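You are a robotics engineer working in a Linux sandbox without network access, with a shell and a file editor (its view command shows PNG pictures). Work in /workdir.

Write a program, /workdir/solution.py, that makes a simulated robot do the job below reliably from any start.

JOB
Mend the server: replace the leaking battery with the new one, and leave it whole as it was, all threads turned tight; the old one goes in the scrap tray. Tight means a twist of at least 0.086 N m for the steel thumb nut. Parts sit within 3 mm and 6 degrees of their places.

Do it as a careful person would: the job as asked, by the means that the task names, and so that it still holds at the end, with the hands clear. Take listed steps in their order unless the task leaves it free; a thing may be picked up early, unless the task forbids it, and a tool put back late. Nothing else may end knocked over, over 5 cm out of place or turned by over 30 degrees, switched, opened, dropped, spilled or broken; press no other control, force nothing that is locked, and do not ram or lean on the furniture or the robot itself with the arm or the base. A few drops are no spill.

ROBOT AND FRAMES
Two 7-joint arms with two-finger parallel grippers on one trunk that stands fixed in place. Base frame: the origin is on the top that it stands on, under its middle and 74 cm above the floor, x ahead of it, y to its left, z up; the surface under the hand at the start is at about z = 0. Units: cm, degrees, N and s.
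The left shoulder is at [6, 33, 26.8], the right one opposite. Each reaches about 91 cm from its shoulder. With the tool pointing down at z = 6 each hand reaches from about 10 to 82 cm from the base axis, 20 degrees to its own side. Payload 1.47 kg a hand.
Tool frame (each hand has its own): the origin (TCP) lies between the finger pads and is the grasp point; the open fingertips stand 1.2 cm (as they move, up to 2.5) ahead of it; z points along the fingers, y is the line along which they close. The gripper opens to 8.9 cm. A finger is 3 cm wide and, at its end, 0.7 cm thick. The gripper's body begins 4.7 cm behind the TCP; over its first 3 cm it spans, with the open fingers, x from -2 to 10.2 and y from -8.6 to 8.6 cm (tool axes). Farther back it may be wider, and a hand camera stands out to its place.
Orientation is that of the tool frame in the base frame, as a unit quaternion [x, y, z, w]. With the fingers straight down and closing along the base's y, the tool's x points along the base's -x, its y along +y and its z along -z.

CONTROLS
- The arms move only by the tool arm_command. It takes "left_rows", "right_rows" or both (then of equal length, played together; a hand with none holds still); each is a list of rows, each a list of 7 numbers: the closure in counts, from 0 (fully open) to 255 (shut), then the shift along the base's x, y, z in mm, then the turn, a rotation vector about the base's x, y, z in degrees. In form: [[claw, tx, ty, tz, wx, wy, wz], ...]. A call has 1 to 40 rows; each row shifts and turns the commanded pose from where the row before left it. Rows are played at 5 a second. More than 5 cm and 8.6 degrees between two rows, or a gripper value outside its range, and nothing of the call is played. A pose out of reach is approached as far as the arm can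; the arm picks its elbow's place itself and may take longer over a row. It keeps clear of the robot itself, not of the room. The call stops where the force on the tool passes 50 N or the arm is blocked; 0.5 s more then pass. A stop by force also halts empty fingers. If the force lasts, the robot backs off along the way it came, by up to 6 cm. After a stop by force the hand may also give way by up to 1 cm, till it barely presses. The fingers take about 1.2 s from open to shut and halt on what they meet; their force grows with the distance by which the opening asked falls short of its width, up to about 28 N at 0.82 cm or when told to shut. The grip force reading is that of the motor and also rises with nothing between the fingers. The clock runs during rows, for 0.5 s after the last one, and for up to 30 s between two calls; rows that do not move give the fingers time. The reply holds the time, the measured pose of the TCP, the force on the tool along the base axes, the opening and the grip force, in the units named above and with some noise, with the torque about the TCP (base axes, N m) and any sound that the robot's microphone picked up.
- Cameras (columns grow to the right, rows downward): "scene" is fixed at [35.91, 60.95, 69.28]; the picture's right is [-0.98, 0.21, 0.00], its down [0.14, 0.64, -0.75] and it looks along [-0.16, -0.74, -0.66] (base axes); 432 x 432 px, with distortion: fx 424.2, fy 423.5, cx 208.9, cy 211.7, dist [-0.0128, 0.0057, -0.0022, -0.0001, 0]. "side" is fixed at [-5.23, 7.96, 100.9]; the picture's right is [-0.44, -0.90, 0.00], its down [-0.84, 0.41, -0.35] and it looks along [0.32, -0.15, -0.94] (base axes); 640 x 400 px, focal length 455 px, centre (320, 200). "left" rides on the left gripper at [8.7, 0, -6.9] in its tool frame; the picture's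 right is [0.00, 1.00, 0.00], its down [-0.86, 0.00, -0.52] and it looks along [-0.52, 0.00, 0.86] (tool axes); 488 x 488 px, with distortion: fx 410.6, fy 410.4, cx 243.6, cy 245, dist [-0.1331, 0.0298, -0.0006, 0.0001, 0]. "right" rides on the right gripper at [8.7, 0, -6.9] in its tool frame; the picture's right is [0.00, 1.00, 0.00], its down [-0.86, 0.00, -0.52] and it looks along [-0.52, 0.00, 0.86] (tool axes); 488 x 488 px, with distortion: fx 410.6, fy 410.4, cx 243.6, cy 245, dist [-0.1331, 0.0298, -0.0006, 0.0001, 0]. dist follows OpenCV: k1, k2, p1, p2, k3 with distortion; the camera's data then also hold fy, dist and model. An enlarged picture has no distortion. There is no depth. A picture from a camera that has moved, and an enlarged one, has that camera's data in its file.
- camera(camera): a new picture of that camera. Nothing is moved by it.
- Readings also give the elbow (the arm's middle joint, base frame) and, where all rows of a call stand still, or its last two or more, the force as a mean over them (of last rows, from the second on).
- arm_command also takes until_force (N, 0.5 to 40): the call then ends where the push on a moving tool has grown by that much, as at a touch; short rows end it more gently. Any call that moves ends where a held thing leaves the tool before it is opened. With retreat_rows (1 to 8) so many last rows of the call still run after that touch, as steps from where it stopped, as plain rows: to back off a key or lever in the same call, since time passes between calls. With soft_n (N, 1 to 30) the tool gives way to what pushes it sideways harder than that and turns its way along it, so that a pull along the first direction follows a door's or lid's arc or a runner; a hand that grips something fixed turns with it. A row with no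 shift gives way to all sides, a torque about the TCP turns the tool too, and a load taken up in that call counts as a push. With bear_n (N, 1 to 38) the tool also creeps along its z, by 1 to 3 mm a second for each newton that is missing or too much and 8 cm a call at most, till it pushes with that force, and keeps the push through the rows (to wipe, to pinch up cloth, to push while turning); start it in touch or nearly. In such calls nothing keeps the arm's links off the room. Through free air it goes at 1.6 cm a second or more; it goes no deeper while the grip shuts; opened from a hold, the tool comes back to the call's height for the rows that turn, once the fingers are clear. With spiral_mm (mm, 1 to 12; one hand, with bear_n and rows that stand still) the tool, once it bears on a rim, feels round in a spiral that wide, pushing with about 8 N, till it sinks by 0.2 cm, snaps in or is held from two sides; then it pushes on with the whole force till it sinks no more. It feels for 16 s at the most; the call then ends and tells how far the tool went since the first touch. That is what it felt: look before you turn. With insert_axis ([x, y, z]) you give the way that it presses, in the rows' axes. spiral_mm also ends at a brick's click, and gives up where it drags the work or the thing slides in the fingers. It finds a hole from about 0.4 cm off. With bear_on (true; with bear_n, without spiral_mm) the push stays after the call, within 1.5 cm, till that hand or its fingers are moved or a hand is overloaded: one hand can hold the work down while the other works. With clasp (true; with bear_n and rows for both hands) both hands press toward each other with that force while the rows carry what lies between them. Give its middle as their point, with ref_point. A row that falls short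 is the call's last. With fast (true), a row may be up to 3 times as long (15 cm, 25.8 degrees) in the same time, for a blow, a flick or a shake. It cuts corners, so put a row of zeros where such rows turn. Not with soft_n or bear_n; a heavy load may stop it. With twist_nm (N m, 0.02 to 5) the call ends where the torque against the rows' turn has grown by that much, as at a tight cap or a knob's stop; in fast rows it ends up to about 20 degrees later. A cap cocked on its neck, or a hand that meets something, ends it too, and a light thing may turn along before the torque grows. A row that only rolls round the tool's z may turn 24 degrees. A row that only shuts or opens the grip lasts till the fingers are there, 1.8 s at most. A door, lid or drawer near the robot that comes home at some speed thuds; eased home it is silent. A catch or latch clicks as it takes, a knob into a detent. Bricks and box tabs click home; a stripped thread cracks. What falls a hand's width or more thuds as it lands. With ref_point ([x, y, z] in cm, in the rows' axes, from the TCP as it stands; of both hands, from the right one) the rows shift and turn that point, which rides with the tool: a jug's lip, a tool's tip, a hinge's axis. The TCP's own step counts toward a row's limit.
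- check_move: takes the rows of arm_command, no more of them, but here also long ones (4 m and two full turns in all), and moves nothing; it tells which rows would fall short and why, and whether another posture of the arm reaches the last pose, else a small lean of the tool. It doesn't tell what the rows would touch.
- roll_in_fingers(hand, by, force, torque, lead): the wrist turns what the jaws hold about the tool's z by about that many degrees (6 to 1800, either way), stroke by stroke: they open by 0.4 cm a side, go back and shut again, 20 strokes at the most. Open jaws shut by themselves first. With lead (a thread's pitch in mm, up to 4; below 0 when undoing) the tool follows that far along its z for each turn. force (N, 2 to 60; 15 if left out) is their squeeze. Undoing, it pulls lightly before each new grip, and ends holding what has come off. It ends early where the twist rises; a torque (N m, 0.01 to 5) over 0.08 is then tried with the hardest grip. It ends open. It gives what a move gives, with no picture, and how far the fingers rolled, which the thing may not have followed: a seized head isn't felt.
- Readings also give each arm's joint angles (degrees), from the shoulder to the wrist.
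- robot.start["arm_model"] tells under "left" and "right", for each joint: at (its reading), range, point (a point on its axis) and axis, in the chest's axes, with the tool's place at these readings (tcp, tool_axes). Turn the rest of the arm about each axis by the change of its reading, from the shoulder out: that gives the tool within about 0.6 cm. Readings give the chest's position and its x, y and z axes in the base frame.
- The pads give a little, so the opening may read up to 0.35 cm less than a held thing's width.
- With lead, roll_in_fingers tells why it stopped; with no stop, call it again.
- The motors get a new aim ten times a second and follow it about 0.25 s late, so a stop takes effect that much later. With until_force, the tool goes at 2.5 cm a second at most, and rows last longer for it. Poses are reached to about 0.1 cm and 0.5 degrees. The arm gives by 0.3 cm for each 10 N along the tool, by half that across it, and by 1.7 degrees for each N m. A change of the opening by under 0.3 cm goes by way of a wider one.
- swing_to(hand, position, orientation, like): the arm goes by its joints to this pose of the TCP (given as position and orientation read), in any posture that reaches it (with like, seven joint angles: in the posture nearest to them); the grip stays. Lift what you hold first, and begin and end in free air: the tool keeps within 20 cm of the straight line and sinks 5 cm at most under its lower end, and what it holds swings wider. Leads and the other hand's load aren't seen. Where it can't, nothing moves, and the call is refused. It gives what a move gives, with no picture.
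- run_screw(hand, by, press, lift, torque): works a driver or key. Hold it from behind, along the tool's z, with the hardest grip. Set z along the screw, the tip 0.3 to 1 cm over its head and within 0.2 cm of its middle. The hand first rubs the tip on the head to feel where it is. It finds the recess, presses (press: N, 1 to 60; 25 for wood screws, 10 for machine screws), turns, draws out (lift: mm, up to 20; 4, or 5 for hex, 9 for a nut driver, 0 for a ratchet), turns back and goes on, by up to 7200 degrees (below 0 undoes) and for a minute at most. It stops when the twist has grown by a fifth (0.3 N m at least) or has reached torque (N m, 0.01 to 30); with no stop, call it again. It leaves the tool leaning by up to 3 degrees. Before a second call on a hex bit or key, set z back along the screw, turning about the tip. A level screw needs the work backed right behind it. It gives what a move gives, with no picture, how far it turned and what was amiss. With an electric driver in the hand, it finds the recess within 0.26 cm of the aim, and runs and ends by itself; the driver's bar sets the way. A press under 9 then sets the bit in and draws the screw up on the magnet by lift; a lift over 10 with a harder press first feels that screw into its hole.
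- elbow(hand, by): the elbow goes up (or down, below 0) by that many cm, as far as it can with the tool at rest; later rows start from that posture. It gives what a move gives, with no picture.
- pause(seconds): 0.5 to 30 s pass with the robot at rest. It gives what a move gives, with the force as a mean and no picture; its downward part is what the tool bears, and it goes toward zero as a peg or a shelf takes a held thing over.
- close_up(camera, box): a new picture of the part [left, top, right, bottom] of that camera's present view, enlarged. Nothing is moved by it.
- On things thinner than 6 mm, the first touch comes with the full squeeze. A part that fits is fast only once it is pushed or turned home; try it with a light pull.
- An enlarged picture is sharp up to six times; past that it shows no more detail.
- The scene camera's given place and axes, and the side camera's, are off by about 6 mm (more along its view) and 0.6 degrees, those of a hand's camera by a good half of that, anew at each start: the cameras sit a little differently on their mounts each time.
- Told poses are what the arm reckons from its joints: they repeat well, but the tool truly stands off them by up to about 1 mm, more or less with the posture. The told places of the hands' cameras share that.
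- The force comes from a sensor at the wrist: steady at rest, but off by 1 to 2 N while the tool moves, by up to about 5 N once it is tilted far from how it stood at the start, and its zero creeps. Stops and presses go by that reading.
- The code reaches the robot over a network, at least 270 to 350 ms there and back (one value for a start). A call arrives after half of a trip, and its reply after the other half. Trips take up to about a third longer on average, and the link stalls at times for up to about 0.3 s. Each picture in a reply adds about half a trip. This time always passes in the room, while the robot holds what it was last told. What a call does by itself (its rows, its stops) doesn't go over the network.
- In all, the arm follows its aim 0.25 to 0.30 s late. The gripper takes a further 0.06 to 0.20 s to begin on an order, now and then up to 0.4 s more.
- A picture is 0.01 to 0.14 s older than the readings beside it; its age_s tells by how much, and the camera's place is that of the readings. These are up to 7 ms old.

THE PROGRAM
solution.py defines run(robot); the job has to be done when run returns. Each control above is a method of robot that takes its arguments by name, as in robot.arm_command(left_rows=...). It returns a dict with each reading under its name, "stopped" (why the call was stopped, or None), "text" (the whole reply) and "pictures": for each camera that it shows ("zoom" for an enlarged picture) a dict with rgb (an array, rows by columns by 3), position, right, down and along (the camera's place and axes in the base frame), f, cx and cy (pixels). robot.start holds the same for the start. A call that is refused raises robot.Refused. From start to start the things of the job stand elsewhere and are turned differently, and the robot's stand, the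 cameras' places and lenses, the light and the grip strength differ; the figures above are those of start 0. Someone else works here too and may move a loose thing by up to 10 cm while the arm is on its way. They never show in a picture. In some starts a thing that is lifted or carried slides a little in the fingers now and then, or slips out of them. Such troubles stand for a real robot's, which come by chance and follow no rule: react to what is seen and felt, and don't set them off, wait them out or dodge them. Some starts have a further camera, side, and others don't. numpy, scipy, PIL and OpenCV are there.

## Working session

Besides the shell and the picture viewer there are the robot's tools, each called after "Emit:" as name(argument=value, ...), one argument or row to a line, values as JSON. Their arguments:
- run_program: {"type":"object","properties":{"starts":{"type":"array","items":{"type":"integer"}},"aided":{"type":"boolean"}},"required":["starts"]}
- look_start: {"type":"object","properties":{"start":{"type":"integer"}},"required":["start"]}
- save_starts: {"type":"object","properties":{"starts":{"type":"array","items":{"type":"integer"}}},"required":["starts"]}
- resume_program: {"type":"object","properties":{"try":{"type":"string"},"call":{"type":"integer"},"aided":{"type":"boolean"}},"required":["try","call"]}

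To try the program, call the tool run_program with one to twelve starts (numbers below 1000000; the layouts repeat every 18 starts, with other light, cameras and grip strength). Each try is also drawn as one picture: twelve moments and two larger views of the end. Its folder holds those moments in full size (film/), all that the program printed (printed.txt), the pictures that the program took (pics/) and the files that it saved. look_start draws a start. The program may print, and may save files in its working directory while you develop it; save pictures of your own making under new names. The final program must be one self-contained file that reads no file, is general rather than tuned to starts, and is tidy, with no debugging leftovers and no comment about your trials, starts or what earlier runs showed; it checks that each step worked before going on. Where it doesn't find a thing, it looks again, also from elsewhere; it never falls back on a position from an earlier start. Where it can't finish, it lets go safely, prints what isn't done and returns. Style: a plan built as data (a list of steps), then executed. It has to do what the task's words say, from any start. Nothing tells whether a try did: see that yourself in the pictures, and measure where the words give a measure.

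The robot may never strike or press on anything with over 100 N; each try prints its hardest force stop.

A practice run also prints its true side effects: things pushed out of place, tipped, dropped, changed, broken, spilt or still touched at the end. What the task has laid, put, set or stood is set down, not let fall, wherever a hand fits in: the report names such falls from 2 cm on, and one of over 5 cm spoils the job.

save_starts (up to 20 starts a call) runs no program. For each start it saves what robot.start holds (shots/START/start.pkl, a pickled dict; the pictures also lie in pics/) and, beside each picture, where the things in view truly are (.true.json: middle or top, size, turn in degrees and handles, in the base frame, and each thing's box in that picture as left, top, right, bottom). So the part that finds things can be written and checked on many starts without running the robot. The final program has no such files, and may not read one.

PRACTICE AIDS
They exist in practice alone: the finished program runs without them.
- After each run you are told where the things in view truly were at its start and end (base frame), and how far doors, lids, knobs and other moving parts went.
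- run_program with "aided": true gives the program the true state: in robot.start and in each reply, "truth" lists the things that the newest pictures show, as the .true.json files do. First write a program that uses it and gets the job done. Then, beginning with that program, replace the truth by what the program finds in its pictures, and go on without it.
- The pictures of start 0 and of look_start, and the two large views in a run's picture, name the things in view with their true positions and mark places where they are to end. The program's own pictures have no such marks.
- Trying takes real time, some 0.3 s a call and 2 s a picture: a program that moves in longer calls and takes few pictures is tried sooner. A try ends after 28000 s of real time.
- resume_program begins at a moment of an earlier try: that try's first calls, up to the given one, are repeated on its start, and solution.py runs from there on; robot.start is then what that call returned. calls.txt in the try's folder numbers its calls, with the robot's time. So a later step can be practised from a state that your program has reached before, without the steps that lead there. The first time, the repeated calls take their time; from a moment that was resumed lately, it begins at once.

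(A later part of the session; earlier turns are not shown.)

```bash
cd /workdir; mkdir -p dev view; cat > dev/mont.py <<'E'
import sys
from PIL import Image, ImageDraw
def mont(files,out,cols=3,scale=1.0,labels=None):
    ims=[Image.open(f).convert('RGB') if isinstance(f,str) else Image.fromarray(f) for f in files]
    w=int(max(i.width for i in ims)*scale);h=int(max(i.height for i in ims)*scale)
    rows=(len(ims)+cols-1)//cols
    M=Image.new('RGB',(w*cols,h*rows))
    for k,i in enumerate(ims):
        i=i.resize((int(i.width*scale),int(i.height*scale)),Image.LANCZOS)
        l=labels[k] if labels else (files[k][-28:] if isinstance(files[k],str) else str(k))
        ImageDraw.Draw(i).text((3,3),str(l),fill=(255,255,0))
        M.paste(i,((k%cols)*w,(k//cols)*h))
    M.save(out)
if __name__=='__main__':
    mont(sys.argv[4:],sys.argv[1],int(sys.argv[2]),float(sys.argv[3]))
E
python3 dev/mont.py view/a.png 3 1 shots/{1,2,3,4,5,6,7,8,9}/pics/000_scene.png
python3 dev/mont.py view/b.png 3 1 shots/{10,11,12,13,14,15,16,17,0}/pics/000_scene.png
python3 -c "
import pickle
for s in range(18):
    d=pickle.load(open(f'shots/{s}/start.pkl','rb'))
    p=d['pictures']
    print(s,d['left_position'],d['right_position'],p['scene']['position'],p['scene']['f'],p['scene']['rgb'].shape[:2],p['left']['f'],p['left']['rgb'].shape[:2],p['side']['position'] if 'side' in p else None, d['chest position'],d['arm_model']['left']['point'][0])
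"
```

```text
0 [31.72, 4.39, 38.97] [33.66, -31.73, 38.15] [35.91 60.95 69.28] 424.2 (432, 432) 410.6 (488, 488) [ -5.23   7.96 100.9 ] [-0.01, -0.01, 26.79] [6.0, 33.0, 0.0]
1 [37.23, 52.16, 31.59] [39.09, 2.24, 37.21] [-24.03 -30.25  79.71] 464.7 (432, 432) 410.6 (488, 488) [-20.29  88.15  49.39] [-0.02, 0.0, 26.81] [6.0, 33.0, 0.0]
2 [35.2, 30.01, 37.29] [31.94, -2.94, 36.46] [54.98 94.07 80.62] 583.5 (432, 432) 410.6 (488, 488) [-7.38 13.8  97.13] [0.0, 0.02, 26.8] [6.0, 33.0, 0.0]
3 [36.08, 29.05, 33.0] [46.28, -1.27, 31.95] [-14.3   38.93  78.39] 487.6 (432, 432) 410.6 (488, 488) [-20.47 101.18  50.71] [0.01, 0.01, 26.79] [6.0, 33.0, 0.0]
4 [38.59, -6.37, 28.71] [34.72, -53.89, 32.99] [-0.45 23.36 79.64] 444.5 (432, 432) 410.6 (488, 488) [36.07 83.01 46.86] [0.0, 0.01, 26.83] [6.0, 33.0, 0.0]
5 [38.64, 44.23, 31.97] [38.96, 3.89, 35.93] [62.75 45.2  92.58] 464.8 (432, 432) 410.6 (488, 488) [-16.09   8.17 102.6 ] [0.01, 0.01, 26.81] [6.0, 33.0, 0.0]
6 [31.11, 23.75, 38.87] [46.24, -1.96, 28.54] [-34.4   52.21 102.13] 572.8 (432, 432) 410.6 (488, 488) [29.81 68.43 51.46] [-0.01, -0.0, 26.81] [6.0, 33.0, 0.0]
7 [39.41, 50.59, 31.72] [38.99, 3.31, 35.47] [ -8.63 -34.03  90.82] 377.7 (432, 432) 410.6 (488, 488) [56.74 92.88 42.84] [0.0, 0.02, 26.79] [6.0, 33.0, 0.0]
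8 [48.96, 0.9, 33.75] [37.22, -45.64, 33.59] [-28.05  49.7  100.61] 583.5 (432, 432) 410.6 (488, 488) [  0.74 -14.98 100.93] [0.02, -0.0, 26.79] [6.0, 33.0, 0.0]
9 [31.06, 43.45, 39.0] [39.04, 3.06, 29.76] [-26.   -26.93  82.43] 454.8 (432, 432) 410.6 (488, 488) [-3.03 86.63 50.8 ] [0.01, -0.01, 26.82] [6.0, 33.0, 0.0]
10 [38.74, -5.65, 33.96] [37.93, -51.67, 30.4] [-4.000e-02  2.245e+01  8.234e+01] 570.8 (432, 432) 410.6 (488, 488) [54.9  47.01 41.37] [0.02, -0.01, 26.82] [6.0, 33.0, 0.0]
11 [31.91, -2.71, 37.66] [6.82, -73.04, 34.8] [-29.16 -70.86  79.82] 566.9 (432, 432) 410.6 (488, 488) [42.16 44.79 32.26] [-0.01, 0.02, 26.81] [6.0, 33.0, 0.0]
12 [46.24, -0.75, 28.17] [35.48, -53.31, 32.37] [-10.4   38.69  72.99] 505.5 (432, 432) 410.6 (488, 488) [27.9  94.16 41.23] [0.0, 0.01, 26.81] [6.0, 33.0, 0.0]
13 [39.15, 24.7, 34.89] [49.0, -8.95, 35.74] [24.71 97.73 73.64] 583.5 (432, 432) 410.6 (488, 488) [-14.15 144.24  43.27] [-0.0, -0.01, 26.78] [6.0, 33.0, 0.0]
14 [35.34, 29.88, 37.21] [46.26, -1.21, 38.75] [-8.85 46.48 78.88] 471.4 (432, 432) 410.6 (488, 488) [ -6.59 108.67  48.17] [0.01, -0.01, 26.81] [6.0, 33.0, 0.0]
15 [46.27, -2.04, 32.79] [36.24, -52.81, 32.53] [-17.51  36.05  61.6 ] 372.8 (432, 432) 410.6 (488, 488) [43.27 -8.16 99.53] [-0.01, -0.0, 26.8] [6.0, 33.0, 0.0]
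16 [37.88, 9.71, 31.5] [31.83, -22.76, 37.36] [-18.68 -42.42  82.25] 445.1 (432, 432) 410.6 (488, 488) [61.02 57.34 32.36] [0.0, 0.0, 26.79] [6.0, 33.0, 0.0]
17 [37.38, 52.03, 36.22] [31.71, 4.61, 37.74] [55.1  64.03 85.83] 474.2 (432, 432) 410.6 (488, 488) [14.06 96.79 51.8 ] [0.01, 0.01, 26.8] [6.0, 33.0, 0.0]
```

View /workdir/view/a.png

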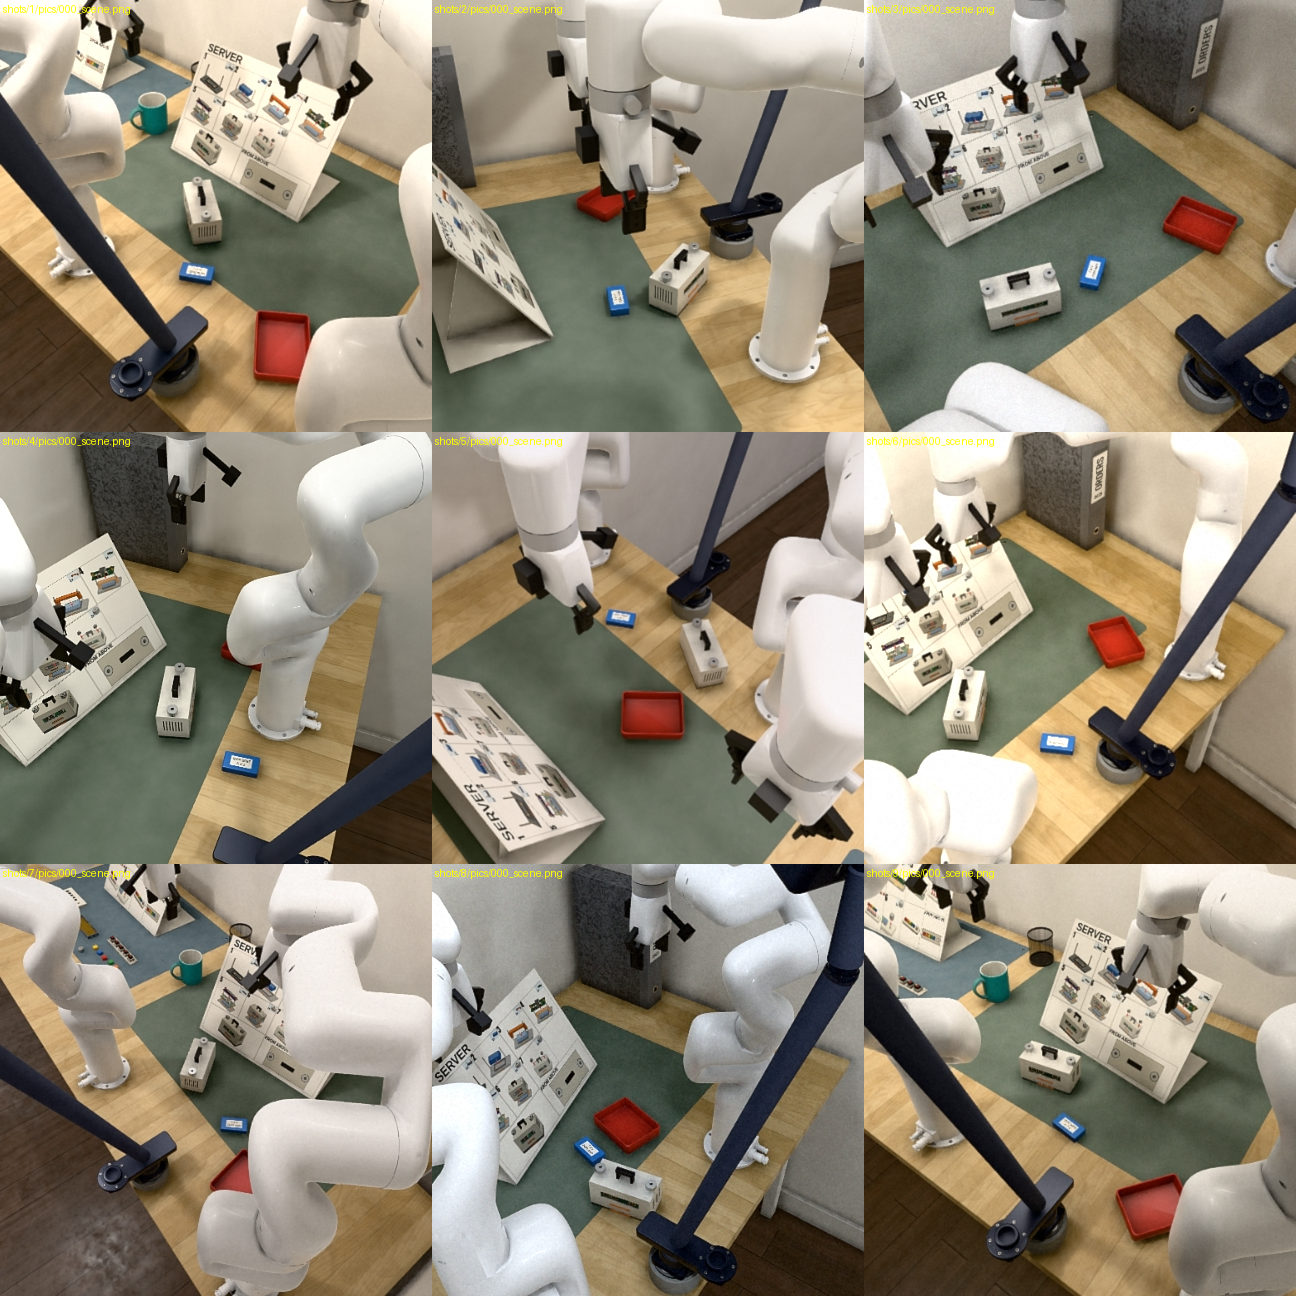

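View /workdir/view/b.png

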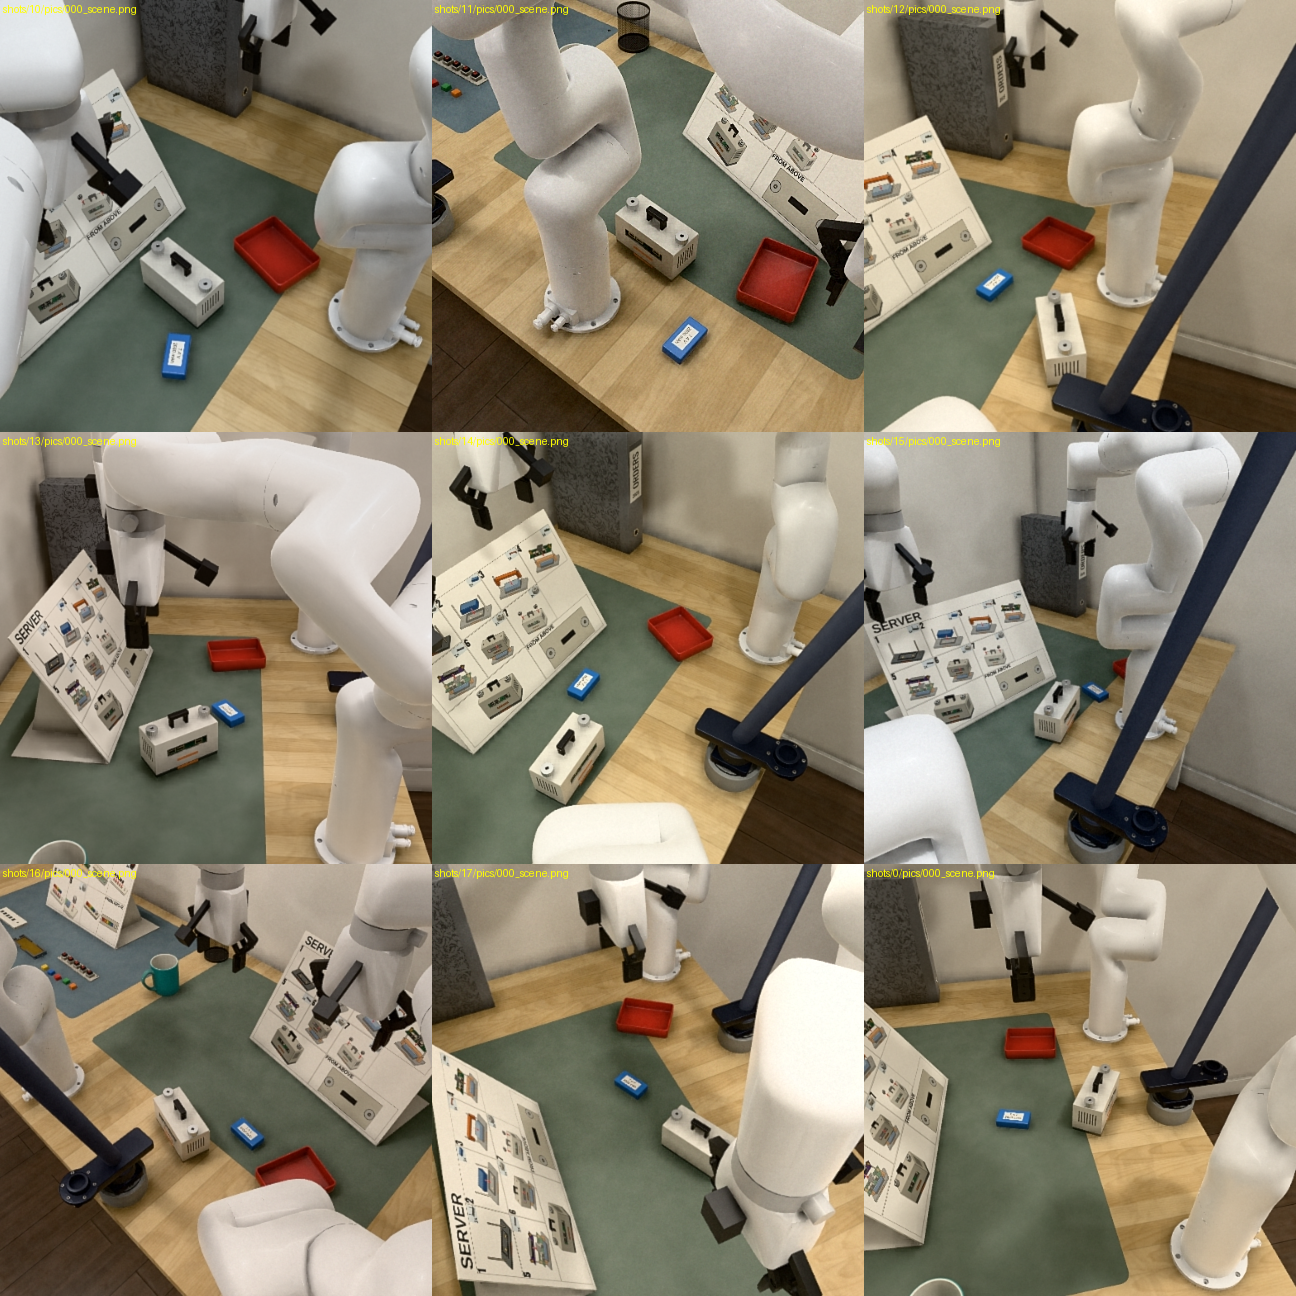

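```bash
cd /workdir; cat > solution.py <<'E'
import numpy as np
def run(robot):
    r=robot.close_up(camera='scene', box=[10,100,250,340])
    print({k:(v if k!='rgb' else v.shape) for k,v in r['pictures']['zoom'].items()})
    print(r['text'])
    for b in ([0,150,80,230],[45,115,125,195],[70,85,150,165],[25,175,105,255],[0,210,80,290],[30,225,110,305],[60,145,140,225],[85,270,190,375]):
        r=robot.close_up(camera='scene', box=b)
        print(r['time_s'])
E
```

```text
(no output)
```

Emit:
run_program(
  starts=[14],
  aided=true,
)

```text
start 14: the program crashed; ended at 1 s after 2 calls; force stops 0; side effects: none; picture: runs/002_start14/film.png
truly, at the start (base frame, cm): server base middle [24.8, 15.7, 4.4], turned -86.0 degrees; new battery middle [34.3, -1.2, 1.0], turned 92.0 degrees; main board middle [24.8, 15.7, 4.9], turned -86.0 degrees; server cover middle [24.8, 15.7, 5.7], turned -86.0 degrees; steel thumb nut middle [24.5, 21.2, 8.5], turned -86.0 degrees; steel thumb nut middle [25.2, 10.2, 8.5], turned -86.0 degrees; scrap tray top [24.1, -24.8, 0.3], turned -27.0 degrees; server leaflet middle [51.0, 1.6, 13.3], turned -92.0 degrees; coffee mug middle [47.1, 47.0, 4.8], turned 168.0 degrees
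truly, at the end (base frame, cm): server base middle [24.8, 15.7, 4.4], turned -86.0 degrees; new battery middle [34.3, -1.2, 1.0], turned 92.0 degrees; main board middle [24.8, 15.7, 4.9], turned -86.0 degrees; server cover middle [24.8, 15.7, 5.7], turned -86.0 degrees; steel thumb nut middle [24.5, 21.2, 8.5], turned -86.0 degrees; steel thumb nut middle [25.2, 10.2, 8.5], turned -86.0 degrees; scrap tray top [24.1, -24.8, 0.3], turned -27.0 degrees; server leaflet middle [51.0, 1.6, 13.3], turned -92.0 degrees; coffee mug middle [47.1, 47.0, 4.8], turned 168.0 degrees
{'position': array([-8.85, 46.48, 78.88]), 'right': array([-0.8556, -0.5177,  0.    ]), 'down': array([-0.3738,  0.6178, -0.6917]), 'along': array([ 0.3581, -0.5918, -0.7221]), 'f': 844.7, 'cx': 357.9, 'cy': 200.3, 'age_s': 0.104, 'rgb': (432, 432, 3)}
1.79 times; it has an f, cx and cy of its own
Traceback (most recent call last):
  File "solution.py", line 8, in run
    print(r['time_s'])
          ~^^^^^^^^^^
KeyError: 'time_s'
```

```bash
cd /workdir; sed -i "s/print(r\['time_s'\])/print(list(r))/" solution.py; ls -R runs/002_start14; cat runs/002_start14/calls.txt
```

```text
runs/002_start14:
calls.txt
film
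film.png
pics
printed.txt
solution.py

runs/002_start14/film:
00_0s.png
01_0s.png
02_0s.png
03_0s.png
04_0s.png
05_0s.png
06_1s.png
07_1s.png
08_1s.png
09_1s.png
10_1s.png
11_1s.png

runs/002_start14/pics:
000_left.json
000_left.png
000_right.json
000_right.png
000_scene.json
000_scene.png
000_side.json
000_side.png
001_zoom.json
001_zoom.png
002_zoom.json
002_zoom.png
1 0.2 s close_up
2 0.6 s close_up
```

Emit:
run_program(
  starts=[14],
  aided=true,
)

```text
start 14: the program ran to its end; ended at 4 s after 9 calls; force stops 0; side effects: none; picture: runs/003_start14/film.png
truly, at the start (base frame, cm): server base middle [24.8, 15.7, 4.4], turned -86.0 degrees; new battery middle [34.3, -1.2, 1.0], turned 92.0 degrees; main board middle [24.8, 15.7, 4.9], turned -86.0 degrees; server cover middle [24.8, 15.7, 5.7], turned -86.0 degrees; steel thumb nut middle [24.5, 21.2, 8.5], turned -86.0 degrees; steel thumb nut middle [25.2, 10.2, 8.5], turned -86.0 degrees; scrap tray top [24.1, -24.8, 0.3], turned -27.0 degrees; server leaflet middle [51.0, 1.6, 13.3], turned -92.0 degrees; coffee mug middle [47.1, 47.0, 4.8], turned 168.0 degrees
truly, at the end (base frame, cm): server base middle [24.8, 15.7, 4.4], turned -86.0 degrees; new battery middle [34.3, -1.2, 1.0], turned 92.0 degrees; main board middle [24.8, 15.7, 4.9], turned -86.0 degrees; server cover middle [24.8, 15.7, 5.7], turned -86.0 degrees; steel thumb nut middle [24.5, 21.2, 8.5], turned -86.0 degrees; steel thumb nut middle [25.2, 10.2, 8.5], turned -86.0 degrees; leaking battery middle [24.8, 15.7, 2.0], turned -86.0 degrees; scrap tray top [24.1, -24.8, 0.3], turned -27.0 degrees; server leaflet middle [51.0, 1.6, 13.3], turned -92.0 degrees; coffee mug middle [47.1,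 47.0, 4.8], turned 168.0 degrees
{'position': array([-8.85, 46.48, 78.88]), 'right': array([-0.8556, -0.5177,  0.    ]), 'down': array([-0.3738,  0.6178, -0.6917]), 'along': array([ 0.3581, -0.5918, -0.7221]), 'f': 844.7, 'cx': 357.9, 'cy': 200.3, 'age_s': 0.124, 'rgb': (432, 432, 3)}
1.79 times; it has an f, cx and cy of its own
['stopped', 'text', '5.37 times; it has an f, cx and cy of its own', 'truth', 'pictures']
['stopped', 'text', '5.39 times; it has an f, cx and cy of its own', 'truth', 'pictures']
['stopped', 'text', '5.39 times; it has an f, cx and cy of its own', 'truth', 'pictures']
['stopped', 'text', '5.38 times; it has an f, cx and cy of its own', 'truth', 'pictures']
['stopped', 'text', '5.36 times; it has an f, cx and cy of its own', 'truth', 'pictures']
['stopped', 'text', '5.36 times; it has an f, cx and cy of its own', 'truth', 'pictures']
['stopped', 'text', '5.39 times; it has an f, cx and cy of its own', 'truth', 'pictures']
['stopped', 'text', '4.08 times; it has an f, cx and cy of its own', 'truth', 'pictures']
```

```bash
cd /workdir; python3 dev/mont.py view/a.png 3 1 runs/003_start14/pics/00[1-9]_zoom.png
```

```text
(no output)
```

View /workdir/view/a.png

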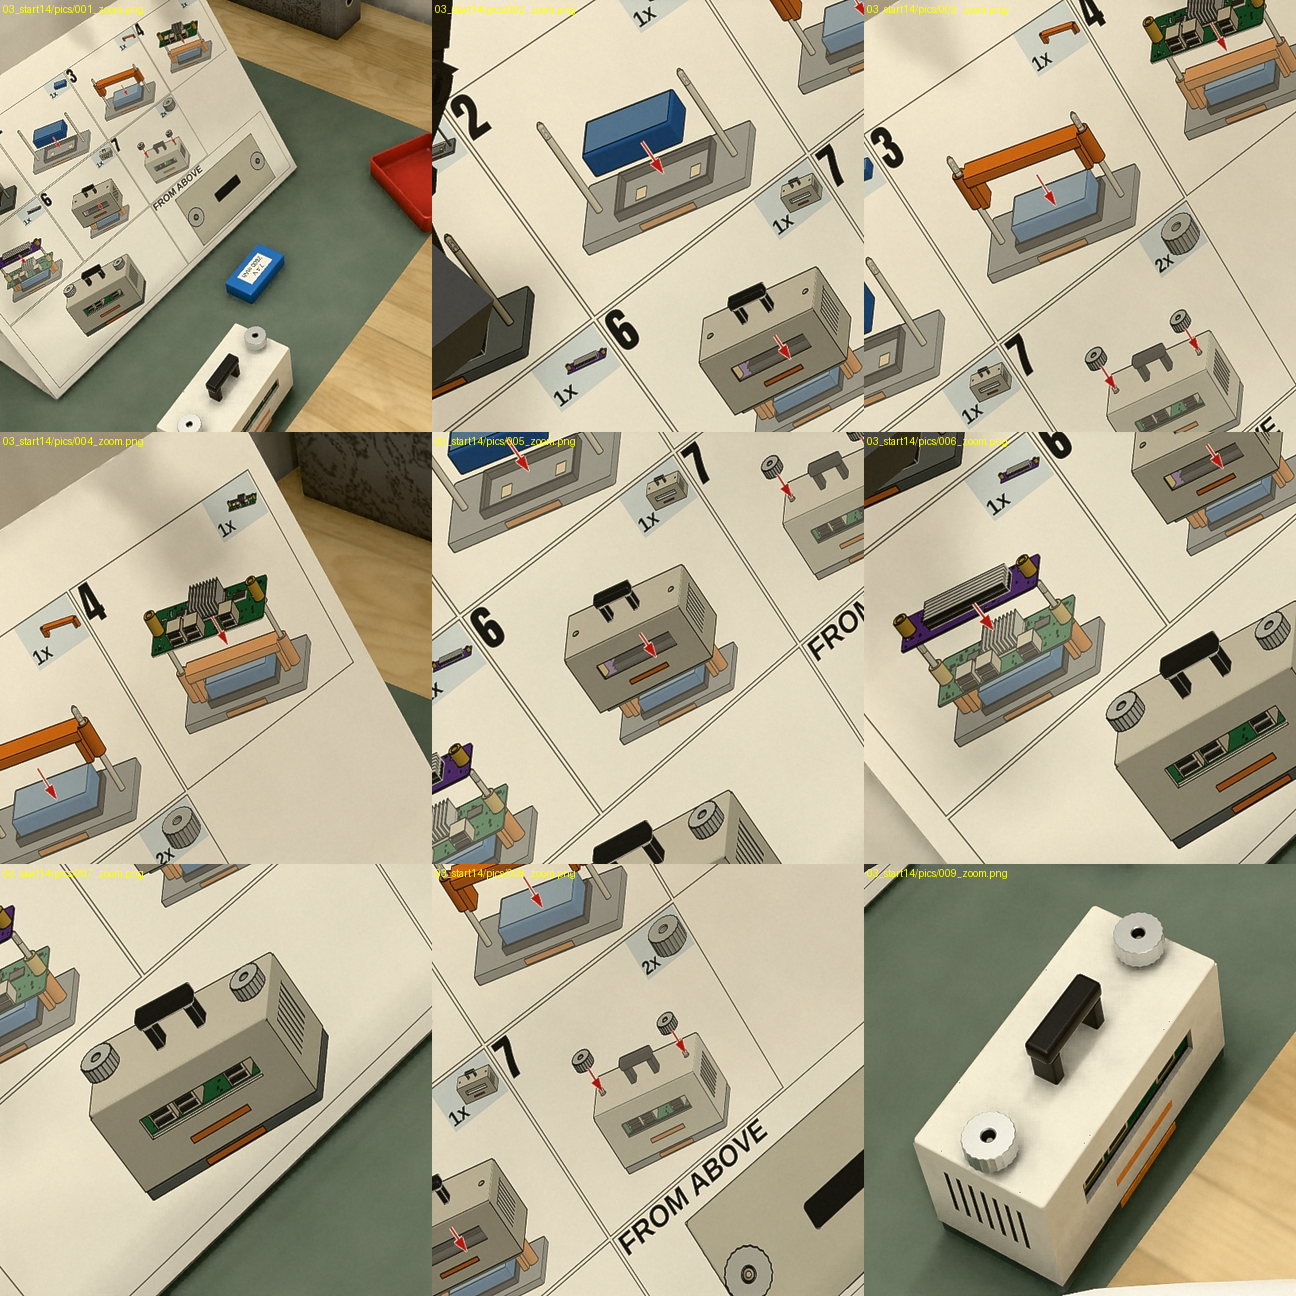

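```bash
cd /workdir; cat > dev/lib0.py <<'E'
import numpy as np, time, pickle, json
from scipy.spatial.transform import Rotation as Rot
def down(yaw):
    c,s=np.cos(np.radians(yaw)),np.sin(np.radians(yaw))
    return np.array([[c,s,0],[s,-c,0],[0,0,-1.]])
class Arm:
    def __init__(s,robot,hand,claw=0):
        s.robot=robot;s.h=hand;s.claw=claw;s.upd(robot.start)
    def upd(s,r):
        s.r=r
        s.p=np.array(r[s.h+'_position']);s.R=Rot.from_quat(r[s.h+'_orientation']).as_matrix()
        return r
    def show(s,tag=''):
        r=s.r;h=s.h
        extra=[l for l in r['text'].split('\n') if not l.startswith(('left_','right_','chest','time_s'))]
        print(tag,'t',r['time_s'],'p',r[h+'_position'],'yaw %.2f'%np.degrees(np.arctan2(s.R[1,0],s.R[0,0])),'tilt %.2f'%np.degrees(np.arccos(min(1,-s.R[2,2]))),'F',r[h+'_contact_force'],'T',r[h+'_torque'],'w',r[h+'_gripper_width'],r[h+'_grasp_force'],'q',[round(a) for a in r[h+'_joint angles']],r['stopped'] or '',extra or '')
    def move(s,p=None,R=None,claw=None,step=4.0,rstep=8.0,tag='',hold=0,**kw):
        if claw is not None: s.claw=claw
        p=s.p if p is None else np.array(p,float); R=s.R if R is None else R
        d=p-s.p; w=Rot.from_matrix(R@s.R.T).as_rotvec(degrees=True)
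        n=int(max(1,np.ceil(np.linalg.norm(d)/step),np.ceil(np.linalg.norm(w)/rstep)))
        n=min(n,40-hold)
        rows=[[s.claw,*(d*10/n),*(w/n)] for _ in range(n)]+[[s.claw,0,0,0,0,0,0]]*hold
        rows=[[float(a) for a in r] for r in rows]
        s.upd(s.robot.arm_command(**{s.h+'_rows':rows},**kw)); s.show(tag or 'mv %s'%np.round(p,2))
        return s.r
    def rel(s,d,n=1,hold=0,tag='rel',**kw):
        rows=[[float(s.claw),*[float(a)*10/n for a in d],0,0,0] for _ in range(n)]+[[s.claw,0,0,0,0,0,0]]*hold
        s.upd(s.robot.arm_command(**{s.h+'_rows':rows},**kw)); s.show(tag)
        return s.r
    def grip(s,claw,n=1):
        s.claw=claw
        s.upd(s.robot.arm_command(**{s.h+'_rows':[[claw,0,0,0,0,0,0]]*n})); s.show('grip %d'%claw)
    def swing(s,p,R,like=None):
        kw={} if like is None else {'like':like}
        s.upd(s.robot.swing_to(hand=s.h,position=[float(a) for a in p],orientation=[float(a) for a in Rot.from_matrix(R).as_quat()],**kw)); s.show('swing')
def counts(w): return int(round(np.clip(255*(1-w/8.88),0,255)))
def things(r,name=None):
    t=r['truth']
    if isinstance(t,dict): t=t['things']
    return [o for o in t if name is None or o['name']==name]
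def ptruth(r):
    for o in things(r): print('    ',{k:v for k,v in o.items() if k not in('box','boxes')})
E
cat > dev/e1.py <<'E'
def run(robot):
    t0=time.time()
    L=Arm(robot,'left');A=Arm(robot,'right')
    ptruth(robot.start)
    nuts=[np.array(o['centre']) for o in things(robot.start,'steel thumb nut')]
    base=things(robot.start,'server base')[0]
    c=np.array(base['centre']);yaw=base['yaw']+180
    L.move([20,60,40],down(-120))
    print(list(L.r), list(L.r.get('pictures',{})), time.time()-t0)
    A.move([c[0],c[1],25],down(yaw))
    A.move([c[0],c[1],25],down(yaw))
    print(time.time()-t0)
    for cl in (50,100,150,200,230,255,150): A.grip(cl)
    print(time.time()-t0)
    r=robot.camera(camera='right'); print(list(r), r['text'])
    n=nuts[0]
    A.move([n[0],n[1],13],down(yaw))
    A.move([n[0],n[1],13],down(yaw))
    robot.camera(camera='right')
    robot.close_up(camera='scene',box=[85,230,190,335])
    robot.camera(camera='side')
    print(time.time()-t0)
E
cat dev/lib0.py dev/e1.py > solution.py
```

```text
(no output)
```

Emit:
run_program(
  starts=[14],
  aided=true,
)

```text
start 14: the program ran to its end; ended at 22 s after 16 calls; force stops 0; side effects: none; picture: runs/004_start14/film.png
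truly, at the start (base frame, cm): server base middle [24.8, 15.7, 4.4], turned -86.0 degrees; new battery middle [34.3, -1.2, 1.0], turned 92.0 degrees; main board middle [24.8, 15.7, 4.9], turned -86.0 degrees; server cover middle [24.8, 15.7, 5.7], turned -86.0 degrees; steel thumb nut middle [24.5, 21.2, 8.5], turned -86.0 degrees; steel thumb nut middle [25.2, 10.2, 8.5], turned -86.0 degrees; scrap tray top [24.1, -24.8, 0.3], turned -27.0 degrees; server leaflet middle [51.0, 1.6, 13.3], turned -92.0 degrees; coffee mug middle [47.1, 47.0, 4.8], turned 168.0 degrees
truly, at the end (base frame, cm): server base middle [24.8, 15.7, 4.4], turned -86.0 degrees; new battery middle [34.3, -1.2, 1.0], turned 92.0 degrees; main board middle [24.8, 15.7, 4.9], turned -86.0 degrees; server cover middle [24.8, 15.7, 5.7], turned -86.0 degrees; steel thumb nut middle [24.5, 21.2, 8.5], turned -86.0 degrees; steel thumb nut middle [25.2, 10.2, 8.5], turned -86.0 degrees; leaking battery middle [24.8, 15.7, 2.0], turned -86.0 degrees; scrap tray top [24.1, -24.8, 0.3], turned -27.0 degrees; server leaflet middle [51.0, 1.6, 13.3], turned -92.0 degrees; coffee mug middle [47.1, 47.0, 4.8], turned 168.0 degrees
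 [24.8 15.7 25. ] t 5.6 p [24.83, 15.77, 24.95] yaw 93.97 tilt 0.16 F [0.2, -0.2, -0.2] T [0.05, 0.02, 0.0] w 8.88 0.0 q [48, 10, 23, 102, -4, 69, -22]  ["right joints allow a turn about the tool's z of: [200.0, -150.0]"]
mv [24.8 15.7 25. ] t 6.7 p [24.77, 15.61, 25.06] yaw 94.21 tilt 0.16 F [-0.1, 0.1, 0.0] T [-0.01, -0.02, 0.0] w 8.88 0.0 q [48, 10, 23, 102, -4, 69, -22]  ["right joints allow a turn about the tool's z of: [200.0, -150.0]"]
5.105381727218628
grip 50 t 8.1 p [24.76, 15.62, 25.04] yaw 94.21 tilt 0.11 F [-0.1, 0.2, 0.0] T [-0.03, -0.02, 0.0] w 7.2 0.0 q [48, 10, 23, 102, -4, 69, -22]  ["right joints allow a turn about the tool's z of: [200.0, -150.0]"]
grip 100 t 9.5 p [24.76, 15.61, 25.04] yaw 94.21 tilt 0.11 F [0.3, -0.1, 0.1] T [0.02, 0.05, 0.0] w 5.4 0.1 q [48, 10, 23, 102, -4, 69, -22]  ["right joints allow a turn about the tool's z of: [200.0, -150.0]"]
grip 150 t 11.4 p [24.76, 15.61, 25.03] yaw 94.21 tilt 0.11 F [0.3, -0.2, 0.1] T [0.04, 0.05, -0.01] w 3.67 0.0 q [48, 10, 23, 102, -4, 69, -22]  ["right joints allow a turn about the tool's z of: [200.0, -150.0]"]
grip 200 t 12.8 p [24.76, 15.61, 25.03] yaw 94.21 tilt 0.11 F [0.1, 0.1, 0.2] T [-0.02, 0.01, 0.0] w 1.88 0.0 q [48, 10, 23, 102, -4, 69, -22]  ["right joints allow a turn about the tool's z of: [200.0, -150.0]"]
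grip 230 t 14.1 p [24.76, 15.61, 25.03] yaw 94.21 tilt 0.11 F [0.0, 0.0, -0.2] T [0.01, 0.0, -0.01] w 0.8 0.0 q [48, 10, 23, 102, -4, 69, -22]  ["right joints allow a turn about the tool's z of: [200.0, -150.0]"]
grip 255 t 15.5 p [24.76, 15.61, 25.02] yaw 94.21 tilt 0.11 F [0.0, -0.2, -0.3] T [0.04, 0.0, 0.0] w 0.0 22.6 q [48, 10, 23, 102, -4, 69, -22]  ["right joints allow a turn about the tool's z of: [200.0, -150.0]"]
grip 150 t 17.1 p [24.76, 15.61, 25.02] yaw 94.21 tilt 0.11 F [0.0, -0.1, -0.4] T [0.02, 0.0, 0.0] w 3.67 0.0 q [48, 10, 23, 102, -4, 69, -22]  ["right joints allow a turn about the tool's z of: [200.0, -150.0]"]
13.009431838989258
['stopped', 'text', 'taken', 'truth', 'pictures'] taken
mv [24.5 21.2 13. ] t 19.4 p [24.51, 21.24, 13.03] yaw 94.13 tilt 0.00 F [-0.6, -0.4, 0.0] T [0.06, -0.08, 0.0] w 3.67 0.0 q [53, 27, 22, 100, -12, 56, -15]  ["right joints allow a turn about the tool's z of: [230.0, -180.0]"]
mv [24.5 21.2 13. ] t 20.4 p [24.5, 21.25, 13.04] yaw 93.56 tilt 0.16 F [0.1, -0.2, -0.2] T [0.02, 0.02, 0.0] w 3.67 0.1 q [53, 27, 22, 100, -12, 56, -15]  ["right joints allow a turn about the tool's z of: [230.0, -180.0]"]
19.88792872428894
```

```bash
cd /workdir; head -14 runs/004_start14/printed.txt; ls runs/004_start14/pics; python3 dev/mont.py view/a.png 2 1 $(ls runs/004_start14/pics/*.png | grep -v 000_)
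```

```text
     {'name': 'server base', 'centre': [24.8, 15.7, 4.4], 'size': [13.2, 6.4, 8.7], 'yaw': -86.0, 'tilt': 0, 'foot_top_z': [0.0, 8.7]}
     {'name': 'new battery', 'centre': [34.3, -1.2, 1.0], 'size': [7.0, 3.7, 1.9], 'yaw': 92.0, 'tilt': 0, 'foot_top_z': [0.0, 1.9]}
     {'name': 'main board', 'centre': [24.8, 15.7, 4.9], 'size': [12.2, 5.6, 2.2], 'yaw': -86.0, 'tilt': 0, 'foot_top_z': [3.8, 6.0]}
     {'name': 'server cover', 'centre': [24.8, 15.7, 5.7], 'size': [13.2, 6.4, 9.4], 'yaw': -86.0, 'tilt': 0, 'foot_top_z': [1.0, 10.5]}
     {'name': 'steel thumb nut', 'centre': [24.5, 21.2, 8.5], 'size': [2.1, 2.2, 1.3], 'yaw': -86.0, 'tilt': 0, 'foot_top_z': [7.8, 9.1]}
     {'name': 'steel thumb nut', 'centre': [25.2, 10.2, 8.5], 'size': [2.1, 2.2, 1.3], 'yaw': -86.0, 'tilt': 0, 'foot_top_z': [7.8, 9.1]}
     {'name': 'scrap tray', 'top': [24.1, -24.8, 0.3], 'size': [12.0, 9.0], 'yaw': -27.0}
     {'name': 'server leaflet', 'centre': [51.0, 1.6, 13.3], 'size': [42.0, 19.3, 26.5], 'yaw': -92.0, 'tilt': 0, 'foot_top_z': [0.0, 26.5]}
     {'name': 'coffee mug', 'centre': [47.1, 47.0, 4.8], 'size': [11.6, 7.8, 9.5], 'yaw': 168.0, 'tilt': 0, 'foot_top_z': [0.0, 9.5], 'handles': [[41.8, 48.1, 5.6]]}
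mv [20. 60. 40.] t 2.5 p [19.92, 60.12, 40.03] yaw -119.90 tilt 0.00 F [0.0, 0.0, 0.0] T [-0.01, -0.01, 0.0] w 8.88 0.0 q [24, -59, -40, 113, -37, 114, -136]  ["left joints allow a turn about the tool's z of: [80.0, -360.0]"]
['stopped', 'text', 'time_s', 'left_position', 'left_orientation', 'left_contact_force', 'left_torque', 'left_gripper_width', 'left_grasp_force', 'left_joint angles', 'left_elbow', 'right_position', 'right_orientation', 'right_contact_force', 'right_torque', 'right_gripper_width', 'right_grasp_force', 'right_joint angles', 'right_elbow', "left joints allow a turn about the tool's z of", 'chest position', 'chest axes', 'truth', 'pictures'] [] 2.0541560649871826
mv [24.8 15.7 25. ] t 5.6 p [24.83, 15.77, 24.95] yaw 93.97 tilt 0.16 F [0.2, -0.2, -0.2] T [0.05, 0.02, 0.0] w 8.88 0.0 q [48, 10, 23, 102, -4, 69, -22]  ["right joints allow a turn about the tool's z of: [200.0, -150.0]"]
mv [24.8 15.7 25. ] t 6.7 p [24.77, 15.61, 25.06] yaw 94.21 tilt 0.16 F [-0.1, 0.1, 0.0] T [-0.01, -0.02, 0.0] w 8.88 0.0 q [48, 10, 23, 102, -4, 69, -22]  ["right joints allow a turn about the tool's z of: [200.0, -150.0]"]
5.105381727218628
000_left.json
000_left.png
000_right.json
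000_right.png
000_scene.json
000_scene.png
000_side.json
000_side.png
014_right.json
014_right.png
017_right.json
017_right.png
018_zoom.json
018_zoom.png
019_side.json
019_side.png
```

View /workdir/view/a.png

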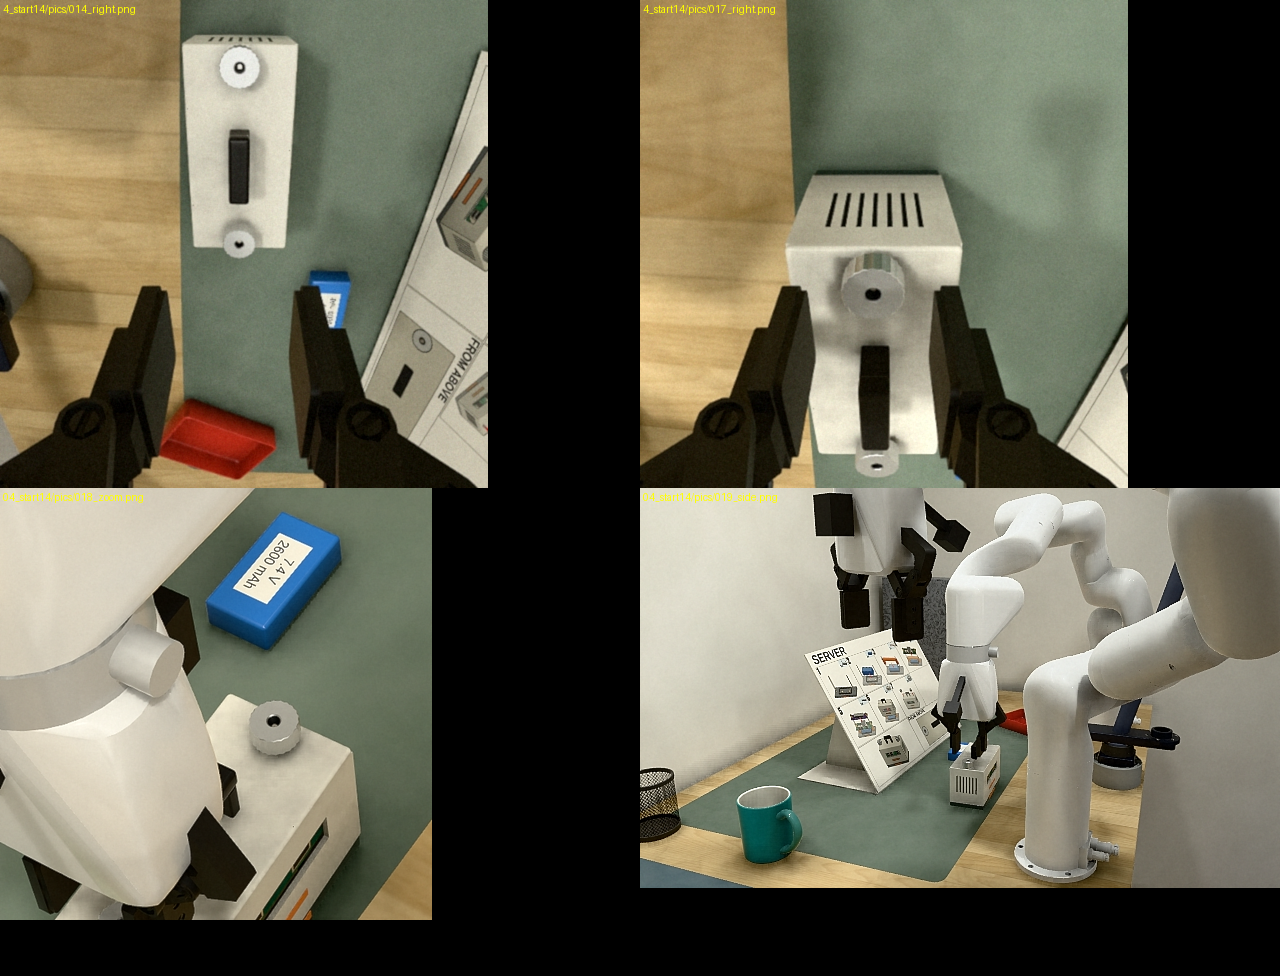

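```bash
cd /workdir; python3 - <<'E'
s=open('dev/lib0.py').read()
s=s.replace("s.upd(robot.start)\n","s.upd(robot.start);s.sync()\n    def sync(s): s.cp=s.p.copy();s.cR=s.R.copy()\n")
s=s.replace("p=s.p if p is None else np.array(p,float); R=s.R if R is None else R\n        d=p-s.p; w=Rot.from_matrix(R@s.R.T).as_rotvec(degrees=True)","p=s.cp if p is None else np.array(p,float); R=s.cR if R is None else R\n        d=p-s.cp; w=Rot.from_matrix(R@s.cR.T).as_rotvec(degrees=True);s.cp=p;s.cR=R")
s=s.replace("        return s.r\n","        if s.r['stopped'] or 'bear_n' in kw or 'soft_n' in kw: s.sync()\n        return s.r\n")
s=s.replace("tag='rel',**kw):\n","tag='rel',**kw):\n        s.cp=s.cp+np.array(d)\n")
s=s.replace("s.show('swing')","s.show('swing');s.cp=np.array(p,float);s.cR=R\n    def roll(s,**kw):\n        s.upd(s.robot.roll_in_fingers(hand=s.h,**kw));s.show('roll %s'%kw);s.sync()\n    def pause(s,t=0.5):\n        s.upd(s.robot.pause(seconds=t));s.show('pause')")
s=s.replace("'chest','time_s'))","'chest','time_s','left joints','right joints'))")
s=s.replace("255*(1-w/8.88)","(8.98-w)/0.0355")
s+="def tip(w): return 1.2+np.sqrt(5.5**2-((w-1.79)/2)**2)-4.204\n"
open('dev/lib0.py','w').write(s)
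E
cat > dev/e2.py <<'E'
def run(robot):
    t0=time.time()
    L=Arm(robot,'left');A=Arm(robot,'right')
    nuts=[np.array(o['centre']) for o in things(robot.start,'steel thumb nut')]
    base=things(robot.start,'server base')[0]
    c=np.array(base['centre']);yaw=base['yaw']+180
    L.move([20,60,40],down(-120))
    A.move([25,-5,20],down(yaw))
    for xy,cl in (([27,-10],0),([27,-10],95),([27,-10],195),([16,-10],195)):
        A.move([*xy,3.5],claw=cl,hold=7)
        A.rel([0,0,-3],n=30,until_force=3)
        A.pause()
        A.rel([0,0,1],n=1,hold=3)
    A.move([20,-5,15],claw=counts(3.2))
    n=nuts[0]
    A.move([n[0],n[1],15],down(yaw))
    A.move([n[0],n[1],10.55],down(yaw),step=1,hold=2)
    A.grip(255)
    A.pause()
    robot.camera(camera='right')
    for i in range(4):
        A.roll(by=-720,lead=-1.0,force=28,torque=0.4)
        print(time.time()-t0)
        r=robot.close_up(camera='side',box=[300,230,380,280]); print(things(r,'steel thumb nut'),things(r,'server base'))
        if 'off' in A.r['text']: break
    robot.camera(camera='right')
E
cat dev/lib0.py dev/e2.py > solution.py
```

```text
(no output)
```

Emit:
run_program(
  starts=[14],
  aided=true,
)

```text
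start 14: the program ran to its end; ended at 258 s after 33 calls; force stops 0; side effects: pc nut0 is still touched; picture: runs/005_start14/film.png
truly, at the start (base frame, cm): server base middle [24.8, 15.7, 4.4], turned -86.0 degrees; new battery middle [34.3, -1.2, 1.0], turned 92.0 degrees; main board middle [24.8, 15.7, 4.9], turned -86.0 degrees; server cover middle [24.8, 15.7, 5.7], turned -86.0 degrees; steel thumb nut middle [24.5, 21.2, 8.5], turned -86.0 degrees; steel thumb nut middle [25.2, 10.2, 8.5], turned -86.0 degrees; scrap tray top [24.1, -24.8, 0.3], turned -27.0 degrees; server leaflet middle [51.0, 1.6, 13.3], turned -92.0 degrees; coffee mug middle [47.1, 47.0, 4.8], turned 168.0 degrees
truly, at the end (base frame, cm): server base middle [24.8, 15.7, 4.4], turned -86.0 degrees; new battery middle [34.3, -1.2, 1.0], turned 92.0 degrees; main board middle [24.8, 15.7, 4.9], turned -86.0 degrees; server cover middle [24.8, 15.7, 5.7], turned -86.0 degrees; steel thumb nut middle [24.4, 21.1, 9.5], turned 74.0 degrees; steel thumb nut middle [25.2, 10.2, 8.5], turned -86.0 degrees; scrap tray top [24.1, -24.8, 0.3], turned -27.0 degrees; server leaflet middle [51.0, 1.6, 13.3], turned -92.0 degrees; coffee mug middle [47.1, 47.0, 4.8], turned 168.0 degrees
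: 6']
160.9102222919464
[{'name': 'steel thumb nut', 'centre': [24.4, 21.2, 8.7], 'size': [2.1, 2.2, 1.3], 'yaw': -86.0, 'tilt': 0, 'foot_top_z': [8.0, 9.3]}, {'name': 'steel thumb nut', 'centre': [25.2, 10.2, 8.5], 'size': [2.1, 2.2, 1.3], 'yaw': -86.0, 'tilt': 0, 'foot_top_z': [7.8, 9.1]}] [{'name': 'server base', 'centre': [24.8, 15.7, 4.4], 'size': [13.2, 6.4, 8.7], 'yaw': -86.0, 'tilt': 0, 'foot_top_z': [0.0, 8.7]}]
roll {'by': -720, 'lead': -1.0, 'force': 28, 'torque': 0.4} t 183.3 p [24.46, 21.25, 10.88] yaw 93.89 tilt 0.51 F [0.1, 0.4, 0.1] T [-0.07, 0.01, 0.0] w 3.27 0.0 q [48, 30, 27, 100, -16, 54, -12]  ['fingers rolled: -720.0', 'strokes: 6']
271.7472586631775
[{'name': 'steel thumb nut', 'centre': [24.4, 21.2, 8.8], 'size': [2.1, 2.2, 1.3], 'yaw': -86.0, 'tilt': 0, 'foot_top_z': [8.2, 9.5]}, {'name': 'steel thumb nut', 'centre': [25.2, 10.2, 8.5], 'size': [2.1, 2.2, 1.3], 'yaw': -86.0, 'tilt': 0, 'foot_top_z': [7.8, 9.1]}] [{'name': 'server base', 'centre': [24.8, 15.7, 4.4], 'size': [13.2, 6.4, 8.7], 'yaw': -86.0, 'tilt': 0, 'foot_top_z': [0.0, 8.7]}]
roll {'by': -720, 'lead': -1.0, 'force': 28, 'torque': 0.4} t 248.0 p [24.47, 21.18, 11.12] yaw 93.66 tilt 1.28 F [0.3, 0.2, 0.4] T [-0.04, 0.04, 0.01] w 3.27 0.0 q [48, 30, 27, 99, -16, 56, -12]  ['fingers rolled: -720.0', 'strokes: 6']
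383.1156687736511
[{'name': 'steel thumb nut', 'centre': [24.4, 21.2, 9.0], 'size': [2.1, 2.2, 1.3], 'yaw': -86.0, 'tilt': 0, 'foot_top_z': [8.3, 9.6]}, {'name': 'steel thumb nut', 'centre': [25.2, 10.2, 8.5], 'size': [2.1, 2.2, 1.3], 'yaw': -86.0, 'tilt': 0, 'foot_top_z': [7.8, 9.1]}] [{'name': 'server base', 'centre': [24.8, 15.7, 4.4], 'size': [13.2, 6.4, 8.7], 'yaw': -86.0, 'tilt': 0, 'foot_top_z': [0.0, 8.7]}]
roll {'by': -720, 'lead': -1.0, 'force': 28, 'torque': 0.4} t 257.3 p [24.49, 21.26, 11.64] yaw -105.93 tilt 1.31 F [0.3, 0.2, -0.2] T [-0.04, 0.05, 0.0] w 2.2 28.0 q [27, 42, 56, 97, -37, 64, -160] it has come off its thread and is still held ['fingers rolled: -160.0', 'strokes: 2', 'stopped: it has come off its thread and is still held']
404.6597213745117
[{'name': 'steel thumb nut', 'centre': [24.4, 21.1, 9.5], 'size': [2.1, 2.2, 1.3], 'yaw': 74.0, 'tilt': 3, 'foot_top_z': [8.8, 10.2]}, {'name': 'steel thumb nut', 'centre': [25.2, 10.2, 8.5], 'size': [2.1, 2.2, 1.3], 'yaw': -86.0, 'tilt': 0, 'foot_top_z': [7.8, 9.1]}] [{'name': 'server base', 'centre': [24.8, 15.7, 4.4], 'size': [13.2, 6.4, 8.7], 'yaw': -86.0, 'tilt': 0, 'foot_top_z': [0.0, 8.7]}]
```

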